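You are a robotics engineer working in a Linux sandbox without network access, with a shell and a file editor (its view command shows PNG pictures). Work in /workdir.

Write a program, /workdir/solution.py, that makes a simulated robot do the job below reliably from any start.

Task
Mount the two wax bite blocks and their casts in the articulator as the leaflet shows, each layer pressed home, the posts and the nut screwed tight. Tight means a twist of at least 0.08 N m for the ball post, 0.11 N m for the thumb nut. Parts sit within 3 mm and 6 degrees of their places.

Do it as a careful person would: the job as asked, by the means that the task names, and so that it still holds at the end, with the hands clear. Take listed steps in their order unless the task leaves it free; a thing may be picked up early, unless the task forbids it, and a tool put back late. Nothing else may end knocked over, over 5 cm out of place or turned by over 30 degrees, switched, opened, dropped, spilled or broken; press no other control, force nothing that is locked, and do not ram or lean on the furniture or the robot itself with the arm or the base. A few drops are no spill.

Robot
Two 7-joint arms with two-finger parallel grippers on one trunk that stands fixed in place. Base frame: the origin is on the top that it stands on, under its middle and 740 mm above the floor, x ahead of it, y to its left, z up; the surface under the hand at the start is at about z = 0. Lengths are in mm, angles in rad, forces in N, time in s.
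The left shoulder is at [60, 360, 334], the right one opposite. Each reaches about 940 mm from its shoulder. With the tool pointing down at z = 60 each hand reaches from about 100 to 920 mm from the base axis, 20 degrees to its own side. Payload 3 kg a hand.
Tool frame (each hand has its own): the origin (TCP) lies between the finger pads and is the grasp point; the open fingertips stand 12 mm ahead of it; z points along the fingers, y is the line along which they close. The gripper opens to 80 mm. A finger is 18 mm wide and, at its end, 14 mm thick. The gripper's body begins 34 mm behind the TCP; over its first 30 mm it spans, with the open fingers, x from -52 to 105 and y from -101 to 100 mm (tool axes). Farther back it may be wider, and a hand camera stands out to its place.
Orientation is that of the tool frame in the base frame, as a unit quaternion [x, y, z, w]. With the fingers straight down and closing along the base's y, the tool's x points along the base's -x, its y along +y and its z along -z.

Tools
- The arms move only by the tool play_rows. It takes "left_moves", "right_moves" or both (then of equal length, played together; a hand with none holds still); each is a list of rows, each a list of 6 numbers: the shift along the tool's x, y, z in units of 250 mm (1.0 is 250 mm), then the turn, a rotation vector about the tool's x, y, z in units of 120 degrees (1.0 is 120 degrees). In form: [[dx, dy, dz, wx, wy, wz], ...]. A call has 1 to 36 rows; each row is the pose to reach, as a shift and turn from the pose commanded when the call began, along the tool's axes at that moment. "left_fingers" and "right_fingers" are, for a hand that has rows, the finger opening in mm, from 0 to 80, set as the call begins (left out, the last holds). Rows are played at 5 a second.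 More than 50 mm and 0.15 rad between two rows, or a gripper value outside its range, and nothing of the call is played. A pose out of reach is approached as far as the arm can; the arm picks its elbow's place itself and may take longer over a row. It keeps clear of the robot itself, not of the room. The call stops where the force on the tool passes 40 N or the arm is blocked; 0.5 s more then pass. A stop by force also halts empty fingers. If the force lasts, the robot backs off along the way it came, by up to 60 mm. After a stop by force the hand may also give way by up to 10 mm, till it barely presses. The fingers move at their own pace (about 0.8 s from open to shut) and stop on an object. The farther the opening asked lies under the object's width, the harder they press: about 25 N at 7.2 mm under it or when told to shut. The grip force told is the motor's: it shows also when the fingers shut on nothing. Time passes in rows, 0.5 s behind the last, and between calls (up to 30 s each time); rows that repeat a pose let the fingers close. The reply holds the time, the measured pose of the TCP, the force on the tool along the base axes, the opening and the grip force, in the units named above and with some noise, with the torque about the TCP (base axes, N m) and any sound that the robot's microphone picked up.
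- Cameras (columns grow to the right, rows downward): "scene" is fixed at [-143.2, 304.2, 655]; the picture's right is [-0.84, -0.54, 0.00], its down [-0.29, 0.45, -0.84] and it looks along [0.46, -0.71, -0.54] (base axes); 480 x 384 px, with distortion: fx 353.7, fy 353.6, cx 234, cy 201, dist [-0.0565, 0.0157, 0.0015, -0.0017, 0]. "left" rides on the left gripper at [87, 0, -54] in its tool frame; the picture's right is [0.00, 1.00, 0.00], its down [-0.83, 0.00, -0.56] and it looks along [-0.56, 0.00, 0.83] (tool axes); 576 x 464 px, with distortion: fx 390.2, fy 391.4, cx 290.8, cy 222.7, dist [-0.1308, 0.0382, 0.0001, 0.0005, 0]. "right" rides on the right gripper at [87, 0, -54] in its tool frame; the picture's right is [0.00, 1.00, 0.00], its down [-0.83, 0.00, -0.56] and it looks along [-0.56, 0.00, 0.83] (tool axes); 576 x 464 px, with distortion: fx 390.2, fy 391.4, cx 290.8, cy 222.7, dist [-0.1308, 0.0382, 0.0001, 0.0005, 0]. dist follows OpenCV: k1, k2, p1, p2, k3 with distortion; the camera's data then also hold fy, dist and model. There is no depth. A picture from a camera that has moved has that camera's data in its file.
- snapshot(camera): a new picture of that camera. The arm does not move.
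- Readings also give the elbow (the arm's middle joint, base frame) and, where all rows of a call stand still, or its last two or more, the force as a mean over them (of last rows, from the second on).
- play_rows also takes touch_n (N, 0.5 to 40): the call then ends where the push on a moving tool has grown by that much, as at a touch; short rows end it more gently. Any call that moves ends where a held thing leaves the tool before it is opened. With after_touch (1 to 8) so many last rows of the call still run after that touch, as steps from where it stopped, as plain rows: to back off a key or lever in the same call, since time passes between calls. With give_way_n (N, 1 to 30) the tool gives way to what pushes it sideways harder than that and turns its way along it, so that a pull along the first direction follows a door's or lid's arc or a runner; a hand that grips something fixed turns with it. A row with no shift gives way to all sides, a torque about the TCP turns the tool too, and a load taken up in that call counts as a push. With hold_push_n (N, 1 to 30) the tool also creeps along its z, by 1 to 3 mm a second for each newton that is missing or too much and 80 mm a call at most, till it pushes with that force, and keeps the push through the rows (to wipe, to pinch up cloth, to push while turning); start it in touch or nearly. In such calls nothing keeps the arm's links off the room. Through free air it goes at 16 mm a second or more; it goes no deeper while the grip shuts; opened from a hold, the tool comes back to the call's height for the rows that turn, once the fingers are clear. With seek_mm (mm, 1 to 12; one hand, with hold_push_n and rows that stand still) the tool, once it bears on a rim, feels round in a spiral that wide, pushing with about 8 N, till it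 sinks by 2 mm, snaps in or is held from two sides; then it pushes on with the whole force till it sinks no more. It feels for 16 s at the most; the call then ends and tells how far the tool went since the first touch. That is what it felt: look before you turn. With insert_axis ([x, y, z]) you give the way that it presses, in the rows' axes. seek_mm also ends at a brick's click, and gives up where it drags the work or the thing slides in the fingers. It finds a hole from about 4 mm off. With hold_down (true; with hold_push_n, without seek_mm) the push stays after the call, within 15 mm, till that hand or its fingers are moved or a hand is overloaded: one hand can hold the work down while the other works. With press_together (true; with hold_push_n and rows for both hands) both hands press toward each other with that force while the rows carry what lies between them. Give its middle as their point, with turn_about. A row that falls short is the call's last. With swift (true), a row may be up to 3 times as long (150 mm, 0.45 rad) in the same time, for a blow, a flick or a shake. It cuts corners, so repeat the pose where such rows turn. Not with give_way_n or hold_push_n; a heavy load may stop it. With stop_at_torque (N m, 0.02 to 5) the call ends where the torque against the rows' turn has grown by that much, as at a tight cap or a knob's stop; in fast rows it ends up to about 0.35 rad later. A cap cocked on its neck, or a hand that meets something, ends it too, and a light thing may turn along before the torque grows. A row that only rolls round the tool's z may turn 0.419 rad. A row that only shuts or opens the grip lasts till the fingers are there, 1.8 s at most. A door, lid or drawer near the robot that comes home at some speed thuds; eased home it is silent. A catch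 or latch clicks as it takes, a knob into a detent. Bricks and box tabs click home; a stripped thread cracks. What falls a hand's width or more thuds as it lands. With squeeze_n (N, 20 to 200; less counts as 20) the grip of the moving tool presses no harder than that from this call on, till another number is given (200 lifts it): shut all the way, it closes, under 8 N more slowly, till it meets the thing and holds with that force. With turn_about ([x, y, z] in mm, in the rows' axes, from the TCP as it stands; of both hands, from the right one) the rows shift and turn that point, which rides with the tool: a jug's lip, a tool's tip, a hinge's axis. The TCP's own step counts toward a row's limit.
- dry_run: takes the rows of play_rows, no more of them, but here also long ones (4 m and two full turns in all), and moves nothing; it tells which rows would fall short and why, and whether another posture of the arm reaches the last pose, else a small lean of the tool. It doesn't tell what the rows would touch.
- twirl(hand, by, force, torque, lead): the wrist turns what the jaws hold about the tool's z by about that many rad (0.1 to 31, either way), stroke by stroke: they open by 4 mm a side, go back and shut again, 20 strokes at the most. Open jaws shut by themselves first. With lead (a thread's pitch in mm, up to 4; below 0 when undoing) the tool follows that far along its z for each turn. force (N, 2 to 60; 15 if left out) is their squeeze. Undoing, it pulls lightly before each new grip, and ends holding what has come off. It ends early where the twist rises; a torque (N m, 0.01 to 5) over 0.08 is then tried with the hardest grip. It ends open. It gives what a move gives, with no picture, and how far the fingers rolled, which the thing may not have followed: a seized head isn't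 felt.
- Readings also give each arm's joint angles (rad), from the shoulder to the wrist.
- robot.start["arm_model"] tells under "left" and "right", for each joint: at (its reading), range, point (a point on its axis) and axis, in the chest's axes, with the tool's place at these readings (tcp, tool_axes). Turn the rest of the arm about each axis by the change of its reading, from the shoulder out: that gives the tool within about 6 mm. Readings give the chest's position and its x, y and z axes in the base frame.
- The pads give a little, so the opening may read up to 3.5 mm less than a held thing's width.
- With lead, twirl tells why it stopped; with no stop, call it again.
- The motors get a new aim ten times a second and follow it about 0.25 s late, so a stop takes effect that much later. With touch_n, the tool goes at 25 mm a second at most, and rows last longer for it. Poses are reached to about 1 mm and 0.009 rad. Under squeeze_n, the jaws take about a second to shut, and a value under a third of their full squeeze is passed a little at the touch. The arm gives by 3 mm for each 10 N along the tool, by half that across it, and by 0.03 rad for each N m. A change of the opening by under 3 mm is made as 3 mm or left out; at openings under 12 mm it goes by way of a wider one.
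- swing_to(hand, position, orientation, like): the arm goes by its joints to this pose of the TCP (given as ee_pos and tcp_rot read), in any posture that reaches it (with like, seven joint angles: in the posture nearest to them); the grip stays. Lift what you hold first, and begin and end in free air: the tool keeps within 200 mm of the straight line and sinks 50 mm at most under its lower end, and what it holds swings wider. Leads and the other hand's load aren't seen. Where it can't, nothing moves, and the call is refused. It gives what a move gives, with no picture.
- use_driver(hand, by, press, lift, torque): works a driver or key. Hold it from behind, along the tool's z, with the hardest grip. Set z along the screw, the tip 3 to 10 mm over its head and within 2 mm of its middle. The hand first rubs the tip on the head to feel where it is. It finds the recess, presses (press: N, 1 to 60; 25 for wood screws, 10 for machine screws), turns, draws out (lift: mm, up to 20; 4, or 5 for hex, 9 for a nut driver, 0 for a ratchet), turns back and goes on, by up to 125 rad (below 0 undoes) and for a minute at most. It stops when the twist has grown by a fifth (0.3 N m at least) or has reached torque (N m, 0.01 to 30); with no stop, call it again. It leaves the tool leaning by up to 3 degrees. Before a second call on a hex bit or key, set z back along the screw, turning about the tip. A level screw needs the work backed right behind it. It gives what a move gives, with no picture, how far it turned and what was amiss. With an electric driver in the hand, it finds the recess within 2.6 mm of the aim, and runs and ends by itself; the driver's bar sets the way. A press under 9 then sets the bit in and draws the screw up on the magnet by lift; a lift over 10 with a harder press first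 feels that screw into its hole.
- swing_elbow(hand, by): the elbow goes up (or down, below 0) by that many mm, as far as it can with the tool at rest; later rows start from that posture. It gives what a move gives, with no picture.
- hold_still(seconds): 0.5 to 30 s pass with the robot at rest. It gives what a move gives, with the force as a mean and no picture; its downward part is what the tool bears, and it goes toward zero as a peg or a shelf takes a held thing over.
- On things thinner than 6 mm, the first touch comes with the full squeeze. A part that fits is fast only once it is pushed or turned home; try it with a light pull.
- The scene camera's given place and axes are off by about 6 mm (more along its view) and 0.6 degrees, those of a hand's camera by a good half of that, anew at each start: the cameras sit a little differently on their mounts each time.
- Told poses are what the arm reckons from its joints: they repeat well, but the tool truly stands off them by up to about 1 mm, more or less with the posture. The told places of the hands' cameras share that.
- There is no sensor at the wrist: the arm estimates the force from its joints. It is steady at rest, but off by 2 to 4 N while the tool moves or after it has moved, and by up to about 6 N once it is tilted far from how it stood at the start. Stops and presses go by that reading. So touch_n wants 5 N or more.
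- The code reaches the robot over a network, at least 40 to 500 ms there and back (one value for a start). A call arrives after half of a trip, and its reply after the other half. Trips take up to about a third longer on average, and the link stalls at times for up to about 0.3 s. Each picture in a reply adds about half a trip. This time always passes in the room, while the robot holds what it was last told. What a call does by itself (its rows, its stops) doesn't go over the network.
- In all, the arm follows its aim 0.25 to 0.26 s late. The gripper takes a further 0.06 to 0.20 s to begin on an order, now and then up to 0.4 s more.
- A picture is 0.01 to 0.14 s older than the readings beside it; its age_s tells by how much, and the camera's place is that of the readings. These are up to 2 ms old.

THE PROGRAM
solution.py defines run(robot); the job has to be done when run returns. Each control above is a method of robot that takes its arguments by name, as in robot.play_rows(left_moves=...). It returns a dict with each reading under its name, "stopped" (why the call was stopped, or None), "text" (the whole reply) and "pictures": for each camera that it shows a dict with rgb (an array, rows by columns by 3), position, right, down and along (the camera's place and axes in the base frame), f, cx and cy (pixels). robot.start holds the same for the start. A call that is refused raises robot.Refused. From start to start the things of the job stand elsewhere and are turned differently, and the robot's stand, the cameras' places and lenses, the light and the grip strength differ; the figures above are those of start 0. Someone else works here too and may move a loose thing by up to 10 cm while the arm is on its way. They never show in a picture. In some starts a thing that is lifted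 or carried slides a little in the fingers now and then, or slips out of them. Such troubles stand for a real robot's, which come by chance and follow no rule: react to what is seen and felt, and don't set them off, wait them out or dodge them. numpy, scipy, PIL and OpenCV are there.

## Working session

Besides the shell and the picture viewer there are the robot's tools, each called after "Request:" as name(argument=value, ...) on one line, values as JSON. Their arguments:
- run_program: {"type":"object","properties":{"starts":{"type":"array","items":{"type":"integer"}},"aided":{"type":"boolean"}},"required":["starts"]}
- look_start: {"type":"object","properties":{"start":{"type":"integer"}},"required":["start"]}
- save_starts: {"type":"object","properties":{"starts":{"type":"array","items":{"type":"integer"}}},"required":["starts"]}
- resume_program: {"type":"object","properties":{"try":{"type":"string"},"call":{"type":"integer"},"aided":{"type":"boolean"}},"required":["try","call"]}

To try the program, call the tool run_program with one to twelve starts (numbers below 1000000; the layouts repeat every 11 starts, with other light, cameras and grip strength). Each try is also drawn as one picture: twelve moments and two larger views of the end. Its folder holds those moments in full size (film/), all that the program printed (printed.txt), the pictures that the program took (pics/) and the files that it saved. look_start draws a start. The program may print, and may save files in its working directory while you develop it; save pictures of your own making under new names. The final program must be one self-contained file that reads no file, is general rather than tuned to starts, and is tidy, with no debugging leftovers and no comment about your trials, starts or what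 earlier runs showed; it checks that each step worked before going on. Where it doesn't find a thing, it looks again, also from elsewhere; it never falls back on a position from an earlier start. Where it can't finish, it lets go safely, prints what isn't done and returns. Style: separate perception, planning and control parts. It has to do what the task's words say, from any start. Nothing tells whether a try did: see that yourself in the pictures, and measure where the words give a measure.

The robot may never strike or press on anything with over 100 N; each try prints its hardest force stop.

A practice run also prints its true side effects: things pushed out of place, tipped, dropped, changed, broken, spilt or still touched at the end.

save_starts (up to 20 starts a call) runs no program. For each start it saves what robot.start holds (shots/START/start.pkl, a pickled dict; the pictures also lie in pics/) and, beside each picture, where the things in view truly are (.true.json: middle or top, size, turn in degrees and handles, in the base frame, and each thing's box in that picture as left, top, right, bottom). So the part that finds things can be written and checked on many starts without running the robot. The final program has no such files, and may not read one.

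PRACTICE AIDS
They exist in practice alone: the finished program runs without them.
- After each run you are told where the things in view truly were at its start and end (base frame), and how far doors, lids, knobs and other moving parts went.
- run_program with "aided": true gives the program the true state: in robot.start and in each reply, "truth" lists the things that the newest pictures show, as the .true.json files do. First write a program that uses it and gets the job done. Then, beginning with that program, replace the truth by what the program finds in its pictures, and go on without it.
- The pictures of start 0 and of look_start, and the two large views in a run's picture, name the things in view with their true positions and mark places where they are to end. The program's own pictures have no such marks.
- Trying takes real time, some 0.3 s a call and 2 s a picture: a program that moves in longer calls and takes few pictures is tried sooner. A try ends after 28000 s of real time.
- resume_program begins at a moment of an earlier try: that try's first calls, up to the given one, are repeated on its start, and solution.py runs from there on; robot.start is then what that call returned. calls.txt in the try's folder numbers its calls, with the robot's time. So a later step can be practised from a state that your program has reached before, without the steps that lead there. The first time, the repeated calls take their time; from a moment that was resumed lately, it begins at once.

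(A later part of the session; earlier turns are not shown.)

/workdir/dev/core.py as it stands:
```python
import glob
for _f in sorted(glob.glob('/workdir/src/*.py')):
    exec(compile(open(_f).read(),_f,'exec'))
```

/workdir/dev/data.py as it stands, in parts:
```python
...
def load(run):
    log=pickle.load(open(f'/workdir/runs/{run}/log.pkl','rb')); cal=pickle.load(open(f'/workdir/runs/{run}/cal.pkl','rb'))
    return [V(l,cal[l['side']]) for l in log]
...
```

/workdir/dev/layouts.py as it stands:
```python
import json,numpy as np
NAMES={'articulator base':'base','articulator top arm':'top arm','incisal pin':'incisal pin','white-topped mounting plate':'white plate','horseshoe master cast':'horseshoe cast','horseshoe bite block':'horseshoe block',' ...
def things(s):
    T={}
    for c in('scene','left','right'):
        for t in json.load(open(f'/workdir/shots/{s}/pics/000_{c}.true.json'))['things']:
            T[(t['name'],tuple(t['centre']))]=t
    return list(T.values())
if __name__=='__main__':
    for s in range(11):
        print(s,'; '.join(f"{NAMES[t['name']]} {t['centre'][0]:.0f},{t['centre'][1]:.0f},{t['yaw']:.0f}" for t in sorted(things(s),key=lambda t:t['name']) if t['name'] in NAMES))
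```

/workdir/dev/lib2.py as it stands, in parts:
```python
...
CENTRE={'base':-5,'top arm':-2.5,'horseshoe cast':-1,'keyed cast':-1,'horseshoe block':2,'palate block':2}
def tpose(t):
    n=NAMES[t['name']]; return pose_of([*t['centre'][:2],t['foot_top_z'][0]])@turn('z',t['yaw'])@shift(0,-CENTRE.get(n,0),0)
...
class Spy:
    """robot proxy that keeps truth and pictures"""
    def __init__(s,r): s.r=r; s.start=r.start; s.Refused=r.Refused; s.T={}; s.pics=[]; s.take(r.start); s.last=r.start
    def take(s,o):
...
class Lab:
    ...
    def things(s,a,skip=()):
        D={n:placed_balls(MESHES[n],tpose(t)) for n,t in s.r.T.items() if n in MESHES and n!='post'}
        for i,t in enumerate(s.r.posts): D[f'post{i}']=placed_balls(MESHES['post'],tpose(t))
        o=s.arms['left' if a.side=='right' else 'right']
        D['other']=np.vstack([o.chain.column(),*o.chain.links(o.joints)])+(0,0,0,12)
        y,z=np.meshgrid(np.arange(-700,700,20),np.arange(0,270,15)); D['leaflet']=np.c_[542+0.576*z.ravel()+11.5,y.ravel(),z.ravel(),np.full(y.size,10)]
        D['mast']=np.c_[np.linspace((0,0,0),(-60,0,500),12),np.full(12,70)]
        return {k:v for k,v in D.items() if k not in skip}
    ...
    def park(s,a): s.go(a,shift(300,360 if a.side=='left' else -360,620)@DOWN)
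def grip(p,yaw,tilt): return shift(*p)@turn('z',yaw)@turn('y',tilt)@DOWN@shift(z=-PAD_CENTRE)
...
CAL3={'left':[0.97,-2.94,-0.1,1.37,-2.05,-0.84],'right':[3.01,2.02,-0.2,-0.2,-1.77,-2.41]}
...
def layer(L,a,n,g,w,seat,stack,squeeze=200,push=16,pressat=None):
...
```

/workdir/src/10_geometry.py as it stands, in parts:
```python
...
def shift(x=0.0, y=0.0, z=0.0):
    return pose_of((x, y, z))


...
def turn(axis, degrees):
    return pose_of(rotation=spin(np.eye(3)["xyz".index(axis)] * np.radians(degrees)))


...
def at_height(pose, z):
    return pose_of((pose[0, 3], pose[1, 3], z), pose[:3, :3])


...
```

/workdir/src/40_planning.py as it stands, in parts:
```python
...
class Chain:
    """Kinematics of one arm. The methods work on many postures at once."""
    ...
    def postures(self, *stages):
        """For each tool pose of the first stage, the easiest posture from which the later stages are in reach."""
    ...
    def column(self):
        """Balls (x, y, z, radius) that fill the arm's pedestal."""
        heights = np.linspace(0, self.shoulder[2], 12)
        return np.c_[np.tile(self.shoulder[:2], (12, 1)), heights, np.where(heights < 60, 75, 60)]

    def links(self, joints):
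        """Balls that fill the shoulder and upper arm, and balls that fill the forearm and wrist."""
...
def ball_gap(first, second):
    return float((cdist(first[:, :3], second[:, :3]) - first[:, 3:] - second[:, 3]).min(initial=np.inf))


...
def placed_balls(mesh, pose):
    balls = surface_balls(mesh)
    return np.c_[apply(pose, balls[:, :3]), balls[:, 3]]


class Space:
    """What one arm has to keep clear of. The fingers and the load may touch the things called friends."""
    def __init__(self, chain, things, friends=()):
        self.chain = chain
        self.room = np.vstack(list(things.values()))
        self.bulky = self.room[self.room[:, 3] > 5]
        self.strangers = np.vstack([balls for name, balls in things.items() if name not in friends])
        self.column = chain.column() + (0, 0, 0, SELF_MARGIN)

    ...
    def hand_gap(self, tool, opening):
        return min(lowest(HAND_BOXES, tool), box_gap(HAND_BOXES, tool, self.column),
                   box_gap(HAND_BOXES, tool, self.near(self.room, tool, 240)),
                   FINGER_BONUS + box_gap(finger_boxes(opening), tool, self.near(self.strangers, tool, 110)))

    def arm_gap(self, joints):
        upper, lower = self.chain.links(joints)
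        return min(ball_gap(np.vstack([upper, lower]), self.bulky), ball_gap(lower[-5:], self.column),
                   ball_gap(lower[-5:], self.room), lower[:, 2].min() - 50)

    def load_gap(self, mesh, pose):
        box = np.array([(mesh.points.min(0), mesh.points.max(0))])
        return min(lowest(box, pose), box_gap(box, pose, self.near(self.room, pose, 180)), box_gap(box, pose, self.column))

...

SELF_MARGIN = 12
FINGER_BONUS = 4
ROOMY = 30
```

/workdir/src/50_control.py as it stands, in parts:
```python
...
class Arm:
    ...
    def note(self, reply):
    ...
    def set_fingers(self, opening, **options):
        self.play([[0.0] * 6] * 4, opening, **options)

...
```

```bash
cd /workdir && python3 - <<'E'
s=open('src/40_planning.py').read()
s=s.replace('''        """Balls (x, y, z, radius) that fill the arm's pedestal."""
        heights = np.linspace(0, self.shoulder[2], 12)
        return np.c_[np.tile(self.shoulder[:2], (12, 1)), heights, np.where(heights < 60, 75, 60)]
''','''        """Balls (x, y, z, radius) that fill the room which the robot keeps free round this arm's pedestal."""
        return np.c_[np.linspace(self.shoulder * (1, 1, 0), self.shoulder, 12), np.full(12, 96)]
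''')
s=s.replace("self.column = chain.column() + (0, 0, 0, SELF_MARGIN)","self.column = chain.column() - (0, 0, 0, 6)")
s=s.replace("SELF_MARGIN = 12\n","")
s=s.replace("ball_gap(lower[-5:], self.column),","ball_gap(lower[-5:], self.column) + 15,")
s=s.replace('''    def load_gap(''','''    def stances(self, tools, opening, rise):
        """Cost (infinite if impossible) of working at each tool pose, and the posture so much above it."""
        tools, lift = np.reshape(tools, (-1, 4, 4)), shift(z=rise)
        gaps = np.array([min(self.hand_gap(shift(z=z) @ tool, opening) for z in (0, rise / 2, rise)) for tool in tools])
        costs, joints, clear = np.full(len(tools), np.inf), np.zeros((len(tools), 7)), np.flatnonzero(gaps > TIGHT)
        if len(clear):
            joints[clear], costs[clear] = self.chain.postures(lift @ tools[clear], shift(z=rise / 2) @ tools[clear], tools[clear])
            for index in np.flatnonzero(np.isfinite(costs)):
                gaps[index] = min(gaps[index], self.arm_gap(joints[index]))
        return np.where(gaps > TIGHT, costs + 5 * np.maximum(0, 1 - gaps / ROOMY) ** 2, np.inf), joints

    def load_gap(''')
s=s.replace("FINGER_BONUS = 4\n","FINGER_BONUS = 4\nTIGHT = 5\n")
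open('src/40_planning.py','w').write(s)
s=open('dev/lib2.py').read()
s=s.replace("D['other']=np.vstack([o.chain.column(),*o.chain.links(o.joints)])+(0,0,0,12)","D['other']=np.vstack([o.chain.column(),np.vstack(o.chain.links(o.joints))+(0,0,0,20)])")
s=s.replace("np.c_[np.linspace((0,0,0),(-60,0,500),12),np.full(12,70)]","np.c_[np.linspace((-30,0,0),(-90,0,500),12),np.full(12,65)]")
s=s.replace("self.start=r.start","self.start=r.start").replace("s.start=r.start;","s.start=dict(pickle.load(open('/workdir/shots/%d/start.pkl'%START,'rb')),**{k:v for k,v in r.start.items() if v is not None});")
s=s.replace("def tpose(t)","import os\nSTART=int(os.getcwd().split('start')[-1].split('_')[0])%11 if 'start' in os.getcwd() else 3\ndef tpose(t)")
s+='''
def best(L,a,n,P,S,points,yaws,tilts,w,friends=(),rise=(65,45)):
    T=L.things(a); sp=Space(a.chain,T,(n,)); T2={k:v for k,v in T.items() if k!=n}; sq=Space(a.chain,T2,('base',*friends))
    C=[(p,y,t) for p in points for y in yaws for t in tilts]; G=np.array([grip(*c) for c in C])
    c1,_=sp.stances(P@G,w,rise[0]); c2,_=sq.stances(S@G,w,rise[1]); c=c1+c2+[abs(x[2])/60 for x in C]
    for i in np.argsort(c)[:3]: print('  option',C[i],round(c1[i],2),round(c2[i],2))
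    return G[c.argmin()]
'''
open('dev/lib2.py','w').write(s)
E
tail -5 runs/011_start3/calls.txt | cut -c1-200
cat > solution.py <<'E'
import sys; sys.path.insert(0,'/workdir/dev')
from lib2 import *
def run(robot):
    L=Lab(robot,CAL3); l,r=L.arms['left'],L.arms['right']; l.set_fingers(80); r.note(L.r.last); L.r.snapshot(camera='scene')
    stack=[('white plate',shift(0,0,13)),('horseshoe cast',shift(0,0,33.3)),('horseshoe block',shift(0,-7.4,54.2))]
    B=tpose(L.r.T['base']); TI=(0,-15,15,30,40)
    n='palate block'; seat=shift(0,-7.4,74.5)
    g=best(L,l,n,tpose(L.r.T[n]),B@seat,[(0,6,13)],(0,180),TI,66,[s[0] for s in stack])
    layer(L,l,n,g,66,seat,stack,push=12,squeeze=20)
    n='keyed cast'; seat=shift(0,0,88)
    g=best(L,l,n,tpose(L.r.T[n]),B@seat,[(0,-1,16)],(0,180),TI,75,[s[0] for s in stack])
    layer(L,l,n,g,75,seat,stack,push=22)
    n='blue plate'; seat=shift(0,0,109.5); L.park(l)
    g=best(L,r,n,tpose(L.r.T[n]),B@seat,[(0,0,14)],(0,90,180,270),TI,80,[s[0] for s in stack])
    layer(L,r,n,g,80,seat,stack,push=22)
E
```

```text
116 169.2 s play_rows
117 170.6 s play_rows
118 172.6 s play_rows
119 174.8 s play_rows
120 175.0 s snapshot
```

Request:
resume_program(try="011_start3", call=119, aided=true)

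```text
start 3: the program crashed; ended at 178 s after 3 calls; force stops 0; side effects: none; picture: runs/013_start3/film.png
truly, at the start (base frame, mm): articulator base middle [302.0, -163.0, 12.0], turned -96.0 degrees; articulator top arm middle [475.0, -162.0, 9.0], turned 0.0 degrees; incisal pin middle [346.0, -383.0, 69.0], turned -81.0 degrees; white-topped mounting plate middle [158.0, -108.0, 13.0], turned -81.0 degrees; horseshoe master cast middle [320.0, -16.0, 14.0], turned -98.0 degrees; horseshoe bite block middle [461.0, -2.0, 10.0], turned -78.0 degrees; palate bite block middle [212.0, -298.0, 10.0], turned -100.0 degrees; keyed master cast middle [343.0, -299.0, 13.0], turned -88.0 degrees; blue-topped mounting plate middle [477.0, -305.0, 19.0], turned -71.0 degrees; ball post middle [241.0, -399.0, 64.0], turned 99.0 degrees; ball post middle [295.0, -390.0, 64.0], turned 99.0 degrees; incisal table middle [138.0, 9.0, 7.0], turned 115.0 degrees; thumb nut middle [430.0, 64.0, 8.0], turned 90.0 degrees; post holder middle [295.0, -390.0, 17.0], turned -81.0 degrees; bite leaflet middle [642.0, -160.0, 133.0], turned -90.0 degrees; orange towel middle [251.0, -583.0, 18.0], its own corners [[272.0, -569.0, 3.0], [321.0, -685.0, 12.0], [185.0, -613.0, 6.0], [235.0, -440.0, 3.0]], 34% lying open
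truly, at the end (base frame, mm): articulator base middle [302.0, -163.0, 12.0], turned -96.0 degrees; articulator top arm middle [475.0, -162.0, 9.0], turned 0.0 degrees; incisal pin middle [346.0, -383.0, 69.0], turned -81.0 degrees; white-topped mounting plate middle [307.0, -164.0, 26.0], turned -96.0 degrees; horseshoe master cast middle [306.0, -163.0, 47.0], turned -95.0 degrees; horseshoe bite block middle [300.0, -163.0, 64.0], turned -96.0 degrees; palate bite block middle [212.0, -298.0, 10.0], turned -100.0 degrees; keyed master cast middle [343.0, -299.0, 13.0], turned -88.0 degrees; blue-topped mounting plate middle [477.0, -305.0, 19.0], turned -71.0 degrees; ball post middle [241.0, -399.0, 64.0], turned 99.0 degrees; ball post middle [295.0, -390.0, 64.0], turned 99.0 degrees; incisal table middle [138.0, 9.0, 7.0], turned 115.0 degrees; post holder middle [295.0, -390.0, 17.0], turned -81.0 degrees; blue stone cast middle [244.0, 130.0, 11.0], turned -95.0 degrees; bite leaflet middle [642.0, -160.0, 133.0], turned -90.0 degrees; flask bottom middle [245.0, 255.0, 15.0], turned -86.0 degrees
  option ((0, 6, 13), 0, 0) inf 0.0
  option ((0, 6, 13), 0, -15) inf 0.1
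  option ((0, 6, 13), 0, 15) inf 0.03
===== palate block
Traceback (most recent call last):
  File "solution.py", line 9, in run
    layer(L,l,n,g,66,seat,stack,push=12,squeeze=20)
    ~~~~~^^^^^^^^^^^^^^^^^^^^^^^^^^^^^^^^^^^^^^^^^^
  File "/workdir/dev/lib2.py", line 88, in layer
    H=pick(L,a,n,g,w,squeeze); H,B=aim(L,a,n,H,seat,stack); S=B@seat
  File "/workdir/dev/lib2.py", line 73, in pick
    L.go(a,up(P@g,65)); v=L.look(a,'pick '+n)
    ~~~~^^^^^^^^^^^^^^
  File "/workdir/dev/lib2.py", line 52, in go
    a.swing(j); print('  swing dq %.2f in %.1fs; joints off %.3f; tool off %.1f; plan %.1fs'%(np.abs(j-j0).max(),s.r.time-t0,np.abs(a.joints-j).max(),distance(a.pose,a.chain.forward(j)[0][0]),t),extra(a.text)[:200])
    ~~~~~~~^^^
  File "/workdir/src/50_control.py", line 77, in swing
    raise Setback(f"the {self.side} arm cannot swing there ({refusal})") from None
core.Setback: the left arm cannot swing there (it found no way there; nothing moved)
```

```bash
cd /workdir && cat > src/25_parts.py <<'E'


# ----------------------------------------------------------------------------------------------
# The leaflet: what goes where, and where each part may be held
# ----------------------------------------------------------------------------------------------

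@dataclass(frozen=True)
class Grip:
    """Pad centre in the part's frame, and the turns about its z (0 closes along y) at which the fingers may close."""
    point: tuple
    turns: tuple
    width: float
    opening: float
    cost: float = 0.0
    squeeze: float = 200.0

    def pose(self, yaw, tilt):
        return shift(*self.point) @ turn("z", yaw) @ turn("y", tilt) @ DOWN @ shift(z=-PAD_CENTRE)


@dataclass(frozen=True, eq=False)
class Part:
    name: str
    kind: str
    seat: np.ndarray
    grips: tuple

    @property
    def mesh(self):
        return MESHES[self.kind]

    @property
    def round(self):
        return self.kind in ("post", "incisal table", "thumb nut", "incisal pin")


ACROSS, ALONG, ALL_ROUND = (90, 270), (0, 180), tuple(range(0, 360, 15))
PLATE_GRIPS = (Grip((0, 0, 13.5), ACROSS, 69.7, 80, 0.2), Grip((0, 0, 13.5), ALONG, 57.6, 74))
POST_GRIPS = (Grip((0, 0, 86), ALL_ROUND, 18, 40),)
LEAFLET = (
    Part("white-topped plate", "white plate", shift(z=13), PLATE_GRIPS),
    Part("horseshoe cast", "horseshoe cast", shift(z=33.3), (Grip((0, 6, 14), ACROSS, 70, 80),)),
    Part("horseshoe bite block", "horseshoe block", shift(0, -7.4, 54.2),
         (Grip((20.8, 12, 19), (75, 255), 10, 26), Grip((-20.8, 12, 19), (105, 285), 10, 26))),
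    Part("palate bite block", "palate block", shift(0, -7.4, 74.5),
         (Grip((0, 12, 13), ACROSS, 60, 76, 0, 20), Grip((0, 5, 13), ACROSS, 58, 76, 0.5, 20),
          Grip((0, 1, 13), ALONG, 51, 68, 0, 20))),
    Part("keyed cast", "keyed cast", shift(z=88), (Grip((0, 7, 16), ACROSS, 66, 80), Grip((0, -1, 16), ALONG, 58.5, 75))),
    Part("blue-topped plate", "blue plate", shift(z=109.5), PLATE_GRIPS),
    Part("first ball post", "post", shift(*STUDS[0], 13), POST_GRIPS),
    Part("second ball post", "post", shift(*STUDS[1], 13), POST_GRIPS),
    Part("incisal table", "incisal table", shift(*PEG, 13), (Grip((0, 0, 12.5), ALL_ROUND, 31.5, 48),)),
    Part("top arm", "top arm", shift(z=120.5), (Grip((0, 24, 17), ACROSS, 32, 50),)),
    Part("thumb nut", "thumb nut", shift(z=137.5), (Grip((0, 0, 12.5), ALL_ROUND, 26, 42),)),
    Part("incisal pin", "incisal pin", shift(*PEG, 26), (Grip((0, 0, 122), ALL_ROUND, 14, 36),)),
)
E
cat > /tmp/feas.py <<'E'
import sys,time; sys.path.insert(0,'/workdir/dev')
from lib2 import *
from layouts import things
TI=(0,-8,8,-15,15,22,30,38,45)
for s in map(int,sys.argv[1:]):
    st=pickle.load(open(f'shots/{s}/start.pkl','rb')); C={k:Chain(st,k) for k in('left','right')}; TT=[t for t in things(s) if t['name'] in NAMES and t['name']!='bite leaflet']
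    P={NAMES[t['name']]:tpose(t) for t in TT}; posts=sorted([tpose(t) for t in TT if t['name']=='ball post'],key=lambda p:-p[0,3]); del P['post']
    if 'rack' not in P: P['rack']=at_height(posts[0],0)
    W={k:(MESHES[k],p) for k,p in P.items()}; W['first ball post']=(MESHES['post'],posts[0]); W['second ball post']=(MESHES['post'],posts[1]); B=P['base']; done=['base']
    y,z=np.meshgrid(np.arange(-700,700,20),np.arange(0,270,15)); leaf=np.c_[542+0.576*z.ravel()+11.5,y.ravel(),z.ravel(),np.full(y.size,10)]
    print('== layout',s); t0=time.time()
    for part in LEAFLET:
        key=part.name if part.kind=='post' else part.kind; line=f'{part.name[:14]:14s}'
        for side,c in C.items():
            o=C['left' if side=='right' else 'right']; qo=o.postures(shift(300,o.shoulder[1],620)@DOWN)[0][0]
            D={k:placed_balls(*v) for k,v in W.items()}; D['leaf']=leaf; D['other']=np.vstack([o.column(),np.vstack(o.links(qo))+(0,0,0,20)]); D['mast']=np.c_[np.linspace((-30,0,0),(-90,0,500),12),np.full(12,65)]
            sp=Space(c,D,(key,)); del D[key]; sq=Space(c,D,done); res=[]
            for gi,g in enumerate(part.grips):
                G=np.array([g.pose(y,t) for y in g.turns for t in TI]); sh=(len(g.turns),len(TI))
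                c1=sp.stances(W[key][1]@G,g.opening,50)[0].reshape(sh); c2=sq.stances(B@part.seat@G,g.opening,120 if part.kind=='incisal pin' else 45)[0].reshape(sh)
                cc=np.broadcast_to(c2.min(0),sh) if part.round else c2
                tot=c1+cc+g.cost+np.abs(TI)/60; i,j=np.unravel_index(tot.argmin(),sh); res.append((tot[i,j],gi,g.turns[i],TI[j],c1[i,j],cc[i,j],c1.min(),c2.min(),np.isfinite(c2[:,j]).sum()))
            r=min(res); line+=f' | {side[0]} '+(f'g{r[1]} y{r[2]:3d} t{r[3]:3d} {r[4]:.1f}+{r[5]:.1f} n{r[8]:2d}' if np.isfinite(r[0]) else f'-- {min(x[6] for x in res):.1f} {min(x[7] for x in res):.1f}'.ljust(24))
        print(line); W[key]=(part.mesh,B@part.seat); done.append(key)
    print('time',round(time.time()-t0))
E
(python3 /tmp/feas.py 0 1 2 3 4 5 > /tmp/f1.txt &  python3 /tmp/feas.py 6 7 8 9 10 > /tmp/f2.txt; wait); cat /tmp/f1.txt /tmp/f2.txt | python3 -c "
import sys,re
for l in sys.stdin:
    c=[float(a)+float(b) for a,b in re.findall(r'([\d.]+)\+([\d.]+)',l)]
    if '|' not in l or not c or min(c)>0.9: print(l,end='')"
```

```text
== layout 0
white-topped p | l -- inf 2.8               | r -- inf 1.1              
horseshoe cast | l -- inf inf               | r -- inf 0.1              
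horseshoe bite | l -- 0.0 inf               | r g1 y105 t 38 1.3+0.2 n 1
palate bite bl | l -- inf inf               | r -- 4.5 0.1              
keyed cast     | l -- inf 3.8               | r g0 y 90 t 30 1.2+0.4 n 1
blue-topped pl | l -- inf 3.5               | r g0 y 90 t 30 1.4+0.7 n 1
first ball pos | l -- inf inf               | r g0 y300 t-15 3.2+0.0 n 9
second ball po | l -- inf 0.0               | r g0 y165 t 45 1.4+0.1 n 7
incisal table  | l -- 0.3 inf               | r -- 2.3 inf              
top arm        | l -- inf inf               | r -- inf 0.1              
incisal pin    | l -- inf inf               | r g0 y 30 t 45 0.0+2.3 n 3
time 34
== layout 1
horseshoe cast | l g0 y 90 t  0 1.1+0.0 n 2 | r g0 y 90 t 22 1.3+0.3 n 2
horseshoe bite | l g0 y 75 t  0 1.6+0.0 n 2 | r g1 y105 t 22 2.4+0.1 n 2
palate bite bl | l -- inf 0.0               | r -- inf 0.1              
keyed cast     | l g1 y  0 t  0 2.0+0.0 n 2 | r -- 4.7 0.1              
blue-topped pl | l g1 y  0 t  0 1.8+0.0 n 2 | r g1 y180 t 45 2.5+0.3 n 1
first ball pos | l g0 y 60 t 22 2.9+0.0 n10 | r g0 y 90 t-15 3.5+0.4 n 7
second ball po | l g0 y300 t 38 2.0+0.1 n 7 | r g0 y240 t 38 1.8+0.0 n 8
incisal table  | l g0 y180 t 45 1.9+4.4 n 1 | r g0 y345 t 45 1.8+3.4 n 1
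top arm        | l -- inf 0.0               | r -- inf 0.1              
time 39
== layout 2
palate bite bl | l -- inf 0.0               | r -- inf 0.1              
keyed cast     | l g1 y180 t 30 4.1+1.3 n 2 | r g1 y180 t 30 4.7+0.1 n 1
blue-topped pl | l -- inf 0.0               | r -- inf 0.1              
first ball pos | l g0 y240 t-15 3.1+0.0 n 9 | r g0 y 75 t-15 6.0+0.2 n 9
second ball po | l g0 y300 t 38 2.0+0.1 n 7 | r g0 y240 t 38 2.3+0.0 n 8
incisal table  | l g0 y285 t 45 2.0+3.9 n 1 | r g0 y  0 t 45 1.9+3.4 n 1
top arm        | l -- inf 0.0               | r -- inf 0.1              
time 39
== layout 3
palate bite bl | l -- 4.8 0.0               | r g2 y180 t 45 5.4+0.1 n 2
keyed cast     | l -- inf 0.0               | r -- inf 0.1              
blue-topped pl | l g0 y270 t 15 2.0+0.1 n 2 | r g0 y 90 t  8 2.9+0.6 n 2
first ball pos | l g0 y225 t -8 3.3+0.0 n12 | r -- inf 0.0              
second ball po | l g0 y300 t 38 2.0+0.1 n 7 | r g0 y240 t 38 2.6+0.0 n 8
incisal table  | l g0 y165 t 45 1.8+3.6 n 2 | r g0 y330 t 45 1.9+3.4 n 1
top arm        | l -- inf 0.0               | r -- inf 0.0              
time 39
== layout 4
white-topped p | l -- inf 0.8               | r -- inf 0.3              
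horseshoe cast | l -- 1.1 inf               | r g0 y 90 t 30 1.4+0.1 n 1
palate bite bl | l -- inf 1.2               | r -- 5.1 0.1              
keyed cast     | l -- inf 0.8               | r -- 1.4 0.1              
blue-topped pl | l -- inf 0.7               | r g0 y 90 t 30 1.3+0.1 n 1
first ball pos | l -- inf inf               | r g0 y300 t-15 3.2+0.0 n 9
second ball po | l -- inf 0.1               | r g0 y165 t 45 1.5+0.1 n 7
incisal table  | l -- 0.0 inf               | r -- 1.3 inf              
top arm        | l -- inf inf               | r -- 3.3 0.1              
incisal pin    | l -- inf inf               | r g0 y 45 t 45 0.0+1.1 n 3
time 38
== layout 5
horseshoe cast | l g0 y 90 t  0 1.4+0.0 n 2 | r g0 y 90 t  8 1.5+0.1 n 2
keyed cast     | l -- inf 0.0               | r -- inf 0.1              
blue-topped pl | l g0 y 90 t -8 1.8+0.0 n 2 | r g0 y 90 t 30 1.2+0.1 n 1
first ball pos | l g0 y 60 t 22 2.9+0.0 n10 | r g0 y 90 t-15 4.7+0.1 n 9
second ball po | l g0 y300 t 38 2.0+0.1 n 6 | r g0 y240 t 38 2.2+0.0 n 8
incisal table  | l g0 y240 t 45 1.9+4.6 n 1 | r g0 y300 t 45 1.9+3.4 n 1
top arm        | l -- inf 0.0               | r -- inf 0.0              
time 42
== layout 6
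keyed cast     | l -- inf 0.0               | r -- inf 0.1              
blue-topped pl | l g1 y  0 t  0 1.8+0.0 n 2 | r g1 y  0 t  0 1.9+3.0 n 2
first ball pos | l g0 y 60 t 22 2.9+0.0 n10 | r g0 y 90 t-15 3.1+0.1 n 9
second ball po | l g0 y 90 t 45 1.6+0.1 n 6 | r g0 y240 t 38 1.9+0.0 n 8
incisal table  | l g0 y285 t 45 2.1+4.5 n 1 | r g0 y330 t 45 1.9+3.4 n 1
top arm        | l -- inf 0.0               | r -- inf 0.0              
time 37
== layout 7
palate bite bl | l g0 y 90 t 30 1.9+0.1 n 2 | r g2 y180 t 45 3.9+0.1 n 1
keyed cast     | l g1 y  0 t  8 2.9+0.0 n 2 | r g1 y  0 t  8 4.9+3.5 n 2
blue-topped pl | l g1 y  0 t  0 1.8+0.0 n 2 | r g1 y180 t 30 1.4+0.1 n 1
first ball pos | l g0 y 60 t 22 2.9+0.0 n10 | r -- inf 0.0              
second ball po | l g0 y300 t 38 2.0+0.1 n 7 | r g0 y240 t 45 3.0+0.0 n 8
incisal table  | l g0 y210 t 45 1.8+4.1 n 1 | r g0 y  0 t 45 1.9+3.4 n 1
top arm        | l -- inf 0.0               | r -- inf 0.0              
time 41
== layout 8
white-topped p | l -- inf 1.7               | r -- inf 0.4              
horseshoe cast | l -- 1.6 inf               | r g0 y 90 t 30 1.8+0.0 n 1
horseshoe bite | l -- 0.0 inf               | r g0 y 75 t 22 1.3+0.4 n 1
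palate bite bl | l -- inf 1.2               | r g0 y 90 t 22 0.2+0.9 n 1
keyed cast     | l -- inf 1.1               | r -- inf 0.0              
blue-topped pl | l -- inf 1.2               | r -- 1.8 0.0              
first ball pos | l -- inf inf               | r g0 y300 t-15 3.2+0.0 n 9
second ball po | l -- inf 0.2               | r g0 y165 t 45 1.5+0.0 n 8
incisal table  | l -- 0.0 inf               | r -- 1.7 inf              
top arm        | l -- inf inf               | r -- inf 0.1              
incisal pin    | l -- inf inf               | r g0 y 45 t 45 0.0+3.1 n 2
time 35
== layout 9
palate bite bl | l g2 y  0 t-15 1.0+0.1 n 2 | r g2 y180 t 45 4.0+0.1 n 2
keyed cast     | l g1 y  0 t  0 1.8+0.0 n 2 | r g1 y  0 t  8 5.2+3.0 n 2
blue-topped pl | l g1 y  0 t  0 1.8+0.0 n 2 | r g1 y180 t  8 2.2+0.9 n 2
first ball pos | l g0 y 60 t 22 2.9+0.0 n10 | r g0 y 90 t-15 3.5+0.1 n 9
second ball po | l g0 y300 t 38 2.0+0.1 n 7 | r g0 y240 t 38 1.9+0.0 n 8
incisal table  | l g0 y180 t 45 1.9+5.1 n 1 | r g0 y 30 t 45 1.9+3.4 n 1
top arm        | l -- inf 0.0               | r -- inf 0.1              
time 40
== layout 10
horseshoe cast | l g0 y 90 t 15 0.9+0.1 n 2 | r g0 y 90 t 15 1.0+0.2 n 2
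keyed cast     | l -- inf 0.0               | r -- inf 0.1              
blue-topped pl | l g1 y  0 t -8 1.8+0.0 n 2 | r g0 y 90 t 30 1.3+0.1 n 1
first ball pos | l g0 y 90 t-15 3.1+0.0 n 9 | r -- inf 0.0              
second ball po | l g0 y300 t 45 3.3+0.1 n 7 | r g0 y240 t 45 4.2+0.0 n 8
incisal table  | l g0 y345 t 45 2.1+4.9 n 1 | r g0 y  0 t 45 1.8+3.4 n 1
top arm        | l -- inf 0.0               | r -- inf 0.1              
time 40
```

```bash
cd /workdir; ls; ls src dev; wc -l src/* dev/*.py; cat src/10_geometry.py src/20_models.py
```

```text
dev
pics
runs
shots
solution.py
src
start0
dev:
__pycache__
ba.py
core.py
data.py
e1.py
e2.py
e3.py
e4.py
e5.py
e6.py
finger.pkl
kin.py
layouts.py
lib0.py
lib1.py
lib2.py
shapes.pkl
shapes.py
sheet.py
show.py

src:
10_geometry.py
20_models.py
25_parts.py
30_vision.py
40_planning.py
50_control.py
  166 src/10_geometry.py
   93 src/20_models.py
   56 src/25_parts.py
  195 src/30_vision.py
  199 src/40_planning.py
   79 src/50_control.py
   48 dev/ba.py
    3 dev/core.py
   35 dev/data.py
   17 dev/e1.py
   33 dev/e2.py
   78 dev/e3.py
   82 dev/e4.py
   30 dev/e5.py
   26 dev/e6.py
   45 dev/kin.py
   11 dev/layouts.py
   36 dev/lib0.py
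   36 dev/lib1.py
  106 dev/lib2.py
  120 dev/shapes.py
   12 dev/sheet.py
   20 dev/show.py
 1526 total
import functools
import itertools
import re
from dataclasses import dataclass, field

import cv2
import numpy as np
from scipy.interpolate import CubicSpline
from scipy.ndimage import gaussian_filter1d, maximum_filter1d
from scipy.spatial.distance import cdist
from scipy.spatial.transform import Rotation


# ----------------------------------------------------------------------------------------------
# Geometry. Poses are 4 x 4 matrices, lengths are in mm, angles in degrees unless said otherwise.
# ----------------------------------------------------------------------------------------------

def pose_of(position=(0, 0, 0), rotation=None):
    pose = np.eye(4)
    pose[:3, 3] = position
    if rotation is not None:
        pose[:3, :3] = rotation
    return pose


def shift(x=0.0, y=0.0, z=0.0):
    return pose_of((x, y, z))


def spin(vector):
    """Rotation matrix of a rotation vector in rad."""
    return cv2.Rodrigues(np.asarray(vector, float))[0]


def spin_of(rotation):
    return Rotation.from_matrix(rotation[:3, :3]).as_rotvec()


def turn(axis, degrees):
    return pose_of(rotation=spin(np.eye(3)["xyz".index(axis)] * np.radians(degrees)))


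def inverse(pose):
    return pose_of(-pose[:3, :3].T @ pose[:3, 3], pose[:3, :3].T)


def apply(pose, points):
    return np.asarray(points, float) @ pose[:3, :3].T + pose[:3, 3]


def yaw_of(pose):
    return np.degrees(np.arctan2(pose[1, 0] - pose[0, 1], pose[0, 0] + pose[1, 1]))


def lean_of(pose):
    return np.degrees(np.arccos(np.clip(pose[2, 2], -1, 1)))


def level(pose):
    return pose_of(pose[:3, 3]) @ turn("z", yaw_of(pose))


def at_height(pose, z):
    return pose_of((pose[0, 3], pose[1, 3], z), pose[:3, :3])


def wrap(degrees):
    return (degrees + 180) % 360 - 180


def unit(vectors):
    return vectors / np.maximum(np.linalg.norm(vectors, axis=-1, keepdims=True), 1e-9)


def distance(a, b):
    return float(np.linalg.norm(a[:3, 3] - b[:3, 3]))


def angle(a, b):
    return float(np.degrees(np.linalg.norm(spin_of(inverse(a) @ b))))


def between(a, b, share):
    rotation = a[:3, :3] @ spin(spin_of(inverse(a) @ b) * share)
    return pose_of(a[:3, 3] + share * (b[:3, 3] - a[:3, 3]), rotation)


class Mesh:
    """Closed shells, each lofted through rings of equally many points."""

    CREASE = np.cos(np.radians(55))

    def __init__(self, *lofts):
        self.lofts = [np.asarray(loft, float) for loft in lofts]
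        points, faces, count = [], [], 0
        for loft in self.lofts:
            shell_points, shell_faces = self._shell(loft)
            points.append(shell_points)
            faces.append(shell_faces + count)
            count += len(shell_points)
        self.points, self.faces = np.vstack(points), np.vstack(faces)
        a, b, c = self.points[self.faces].transpose(1, 0, 2)
        self.normals = unit(np.cross(b - a, c - a))
        sides = np.sort(self.faces[:, [0, 1, 1, 2, 2, 0]].reshape(-1, 2), axis=1)
        order = np.lexsort(sides.T)
        self.edges, self.edge_faces = sides[order[::2]], (order // 3).reshape(-1, 2)
        first, second = self.normals[self.edge_faces].transpose(1, 0, 2)
        self.creases = (first * second).sum(1) < self.CREASE

    @staticmethod
    def _shell(loft):
        rings, size = loft.shape[:2]
        points = np.vstack([loft.reshape(-1, 3), loft[0].mean(0), loft[-1].mean(0)])
        here, beside = np.arange(size), (np.arange(size) + 1) % size
        last, hub = (rings - 1) * size, np.full(size, rings * size)
        faces = [np.c_[beside, here, hub], np.c_[last + here, last + beside, hub + 1]]
        for start in range(0, last, size):
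            faces += [np.c_[here, beside, beside + size] + start, np.c_[here, beside + size, here + size] + start]
        faces = np.vstack(faces)
        return points, faces if np.linalg.det(points[faces]).sum() > 0 else faces[:, ::-1]


def mirrored(half):
    """Outline from its half at x >= 0."""
    half = np.asarray(half, float)
    return np.vstack([half, (half[half[:, 0] > 0] * (-1, 1))[::-1]])


def rounded(outline, radius):
    """Outline with its corners replaced by curves that begin so far from them."""
    back, ahead = (unit(np.roll(outline, step, 0) - outline) * radius for step in (1, -1))
    curves = [outline + back * (1 - s) ** 2 + ahead * s ** 2 for s in (0, 0.33, 0.67, 1)]
    return np.stack(curves, 1).reshape(-1, 2)


def prism(outline, levels):
    """Loft of an outline through (scale, height) levels."""
    return [np.c_[outline * scale, np.full(len(outline), z)] for scale, z in levels]


def slab(outline, bottom, top, hub):
    """Loft of a flat plate whose outline is star-shaped about the hub."""
    return np.array(prism(outline - hub, [(1e-3, bottom), (1, bottom), (1, top), (1e-3, top)])) + (*hub, 0)


def lathe(profile, x=0.0, y=0.0, sides=20):
    """Loft of a (radius, height) profile about an upright axis."""
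    angles = np.arange(sides) * 2 * np.pi / sides
    circle = np.c_[np.cos(angles), np.sin(angles)] * 2 / (1 + np.cos(np.pi / sides))
    return np.array(prism(circle, profile)) + (x, y, 0)


def block(x, y, z):
    return prism(np.array([(x[0], y[0]), (x[1], y[0]), (x[1], y[1]), (x[0], y[1])]), [(1, z[0]), (1, z[1])])


def sweep(half_arch, section, end=1.0, stations=21, swell=0.0):
    """Loft of an (outward, height) section along an arch; swell moves its outer half out at each station."""
    half = np.asarray(half_arch, float)
    curve = CubicSpline(np.linspace(-1, 1, 2 * len(half) - 1), np.vstack([(half[:0:-1] * (-1, 1)), half]))
    along = np.linspace(-end, end, stations)
    outward = unit(curve(along, 1)[:, ::-1] * (1, -1))
    offset, height = np.asarray(section, float).T
    offset = offset + np.outer(np.broadcast_to(swell, stations), offset > 0)
    plan = curve(along)[:, None] + outward[:, None] * offset[..., None]
    return np.dstack([plan, np.tile(height, (stations, 1))])


# ----------------------------------------------------------------------------------------------
# The kit. In a part's frame x runs across, y to the rear and z up from where the part rests.
# ----------------------------------------------------------------------------------------------

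KEYS = ((18, 13), (-18, 13), (0, -16))
STUDS = ((50, 64), (-50, 64))
PEG = (0, -68)
PLATE_OUTLINE = mirrored([(0, -29), (15.3, -27.9), (24.1, -24.9), (30.1, -19.9), (33.7, -12.8), (34.9, 0),
                          (33.7, 12.8), (30.1, 19.9), (24.1, 24.9), (15.3, 27.9), (0, 29)])
CAST_OUTLINE = mirrored([(0, -30.4), (19, -24.9), (33, 2), (33, 20), (25, 28.5)])
CAST_ARCH = [(0, -22), (8.5, -18.4), (15, -9.6), (19.6, 1), (22, 11), (23.5, 23.5)]
WAX_ARCH = [(0, -15.2), (7.6, -12), (14.3, -4.6), (18.7, 5.3), (21.6, 15.5), (23.5, 27.4)]


def keys(z, places=KEYS):
    return [lathe([(3.5, z), (3.2, z + 2.5), (2, z + 5)], x, y, 10) for x, y in places]


def spot(radius, z, x=0, y=0):
    return lathe([(radius, z), (radius, z + 0.05)], x, y, 12)


def heel(side):
    angles = np.arange(8) * np.pi / 4
    return [np.c_[side * (x + half_width * np.cos(angles)), np.full(8, y), z + half_height * np.sin(angles)]
            for x, half_width, y, z, half_height in ((23.1, 13.2, 21, 15.1, 7.6), (23.8, 9.9, 29, 14.6, 4.9),
                                                     (24.2, 5.5, 33.6, 11.6, 5.5))]


MESHES = {
    "base": Mesh(
        slab(rounded(mirrored([(22, -90), (40, -20), (40, 35), (66, 46), (66, 80)]), 4), 3.5, 13, (0, 60)),
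        spot(6.8, 13), *keys(13), lathe([(3.9, 13), (3.6, 16), (2.2, 19)], *PEG, 10),
        *[lathe([(3, 13), (3, 21.5), (2, 22.5)], x, y, 10) for x, y in STUDS]),
    "white plate": Mesh(prism(PLATE_OUTLINE, [(1, 0), (1, 6.5), (0.93, 13.5), (0.99, 19), (0.985, 20)]), *keys(20)),
    "horseshoe cast": Mesh(
        prism(CAST_OUTLINE, [(1, 0), (1, 6.8)]), heel(1), heel(-1),
        sweep(CAST_ARCH, [(8.2, 6.6), (12.8, 14.9), (12.1, 17.6), (-7.9, 19.8), (-12.2, 15), (-8.1, 6.7)]),
        sweep(CAST_ARCH, [(6.4, 19.4), (4.8, 24.9), (3, 26.4), (-3.8, 26.4), (-4.3, 25.3), (-7.7, 19.6)], 0.9, 17)),
    "horseshoe block": Mesh(
        sweep(WAX_ARCH, [(9.3, 0.9), (8.3, 5.8), (-7.9, 6.5), (-9.6, 1.2)]),
        sweep(WAX_ARCH, [(8.2, 5.8), (5.7, 13), (5.9, 17), (4.4, 20.2), (-5, 20.2), (-6.4, 17), (-6, 12), (-8, 5.8)], 0.93)),
    "palate block": Mesh(
        sweep(WAX_ARCH, [(9.3, 18.4), (7, 13.8), (-6.1, 10.1), (-9.5, 18)]),
        sweep(WAX_ARCH, [(6.7, 13.8), (4.9, 2), (4.2, 0), (-4.6, 0), (-6.4, 2.3), (-6.6, 11.4)], 0.94),
        [np.c_[np.array([15.1, 6.3, -6.3, -15.1]) * scale, np.full(4, y), [17.5, 18.3, 18.3, 17.5]]
         for scale, y in ((0.3, -8), (1, 26))]),
    "keyed cast": Mesh(
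        prism(CAST_OUTLINE, [(1, 8.8), (1, 21.3)]), *keys(21.3),
        sweep([(0, -20), (7, -17.5), (13, -11), (17.5, -2), (20.5, 9), (22, 21)],
              [(6.5, 8.8), (4.5, 2), (0, 0), (-4.5, 2), (-6.5, 8.8)], 1, 11)),
    "blue plate": Mesh(
        prism(PLATE_OUTLINE, [(0.99, 0), (1, 1.5), (1, 6.5), (0.91, 10), (0.99, 14.8)]),
        prism(PLATE_OUTLINE, [(1, 14.8), (1, 20.2)]), *keys(20.2, [(0, 18)]),
        lathe([(3, 20.2), (3, 36), (2, 37)], sides=10)),
    "post": Mesh(lathe([(9, 0), (9, 66), (9.4, 66.5), (9.4, 93), (3, 101), (3, 107), (4.3, 108.5), (5, 111),
                        (4.3, 113.5), (2.5, 115.3), (0.5, 116)])),
    "incisal table": Mesh(lathe([(14.7, 0), (14.5, 9.5), (16, 9.6), (16, 13)], sides=28)),
    "top arm": Mesh(
        slab(rounded(mirrored([(12, -81), (16, -30), (16, 40), (62, 52), (62, 76)]), 3), 9.2, 17, (0, 60)),
        *[spot(3.4, 17, 0, y) for y in (0, 18, PEG[1])], lathe([(8.8, 0), (8.8, 9.2)], *PEG, 12),
        *[lathe([(10.2, 0), (10.2, 9.2)], x, y, 12) for x, y in STUDS]),
    "thumb nut": Mesh(lathe([(8, 0), (8, 4), (13.1, 4.1), (13.1, 14.8)], sides=24), spot(3.2, 14.8)),
    "incisal pin": Mesh(lathe([(0.8, 0), (2.9, 5), (2.9, 113), (7, 113.1), (7, 127)], sides=14)),
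    "rack": Mesh(block((-22, 22), (-78, 78), (0, 34))),
}


# ----------------------------------------------------------------------------------------------
# The hand, in the tool frame
# ----------------------------------------------------------------------------------------------

DOWN = turn("y", 180)
PAD_CENTRE = 3.0
HAND_BOXES = np.array([((-24, -101, -110), (24, 101, -34)), ((-52, -20, -90), (0, 20, -48)),
                       ((0, -20, -110), (75, 20, -62)), ((70, -20, -95), (117, 20, -42)),
                       ((-46, -46, -190), (46, 46, -110)), ((-30, 0, -160), (30, 95, -110))], float)
FINGER_PAD = ((8.7, 0.1, 9.6, -5.6), (8.5, 0.2, 9.6, 9.7), (5.8, 0.2, 10.2, 11.9))
FINGER_BACK = ((8.8, 9.6, 14.4, -5.8), (8.7, 9.5, 14.3, 8.5), (7.3, 9.8, 14.5, 10.8))
FINGER_SHANK = ((10, 23, 33, -34), (9.2, 8.2, 15.5, -5.9))


def finger_mesh(opening, pieces=(FINGER_PAD, FINGER_BACK, FINGER_SHANK)):
    return Mesh(*[[[(x, side * (opening / 2 + y), z) for x, y in ((w, inner), (w, outer), (-w, outer), (-w, inner))]
                   for w, inner, outer, z in piece] for piece in pieces for side in (1, -1)])


def finger_boxes(opening):
    one = np.array([((-9, 0, -6), (9, 14.5, 12)), ((-10, 8, -20), (10, 24, -6)), ((-10, 16, -34), (10, 33, -20))])
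    one = one + (0, opening / 2, 0)
    return np.vstack([one, np.sort(one * (1, -1, 1), axis=1)])
```

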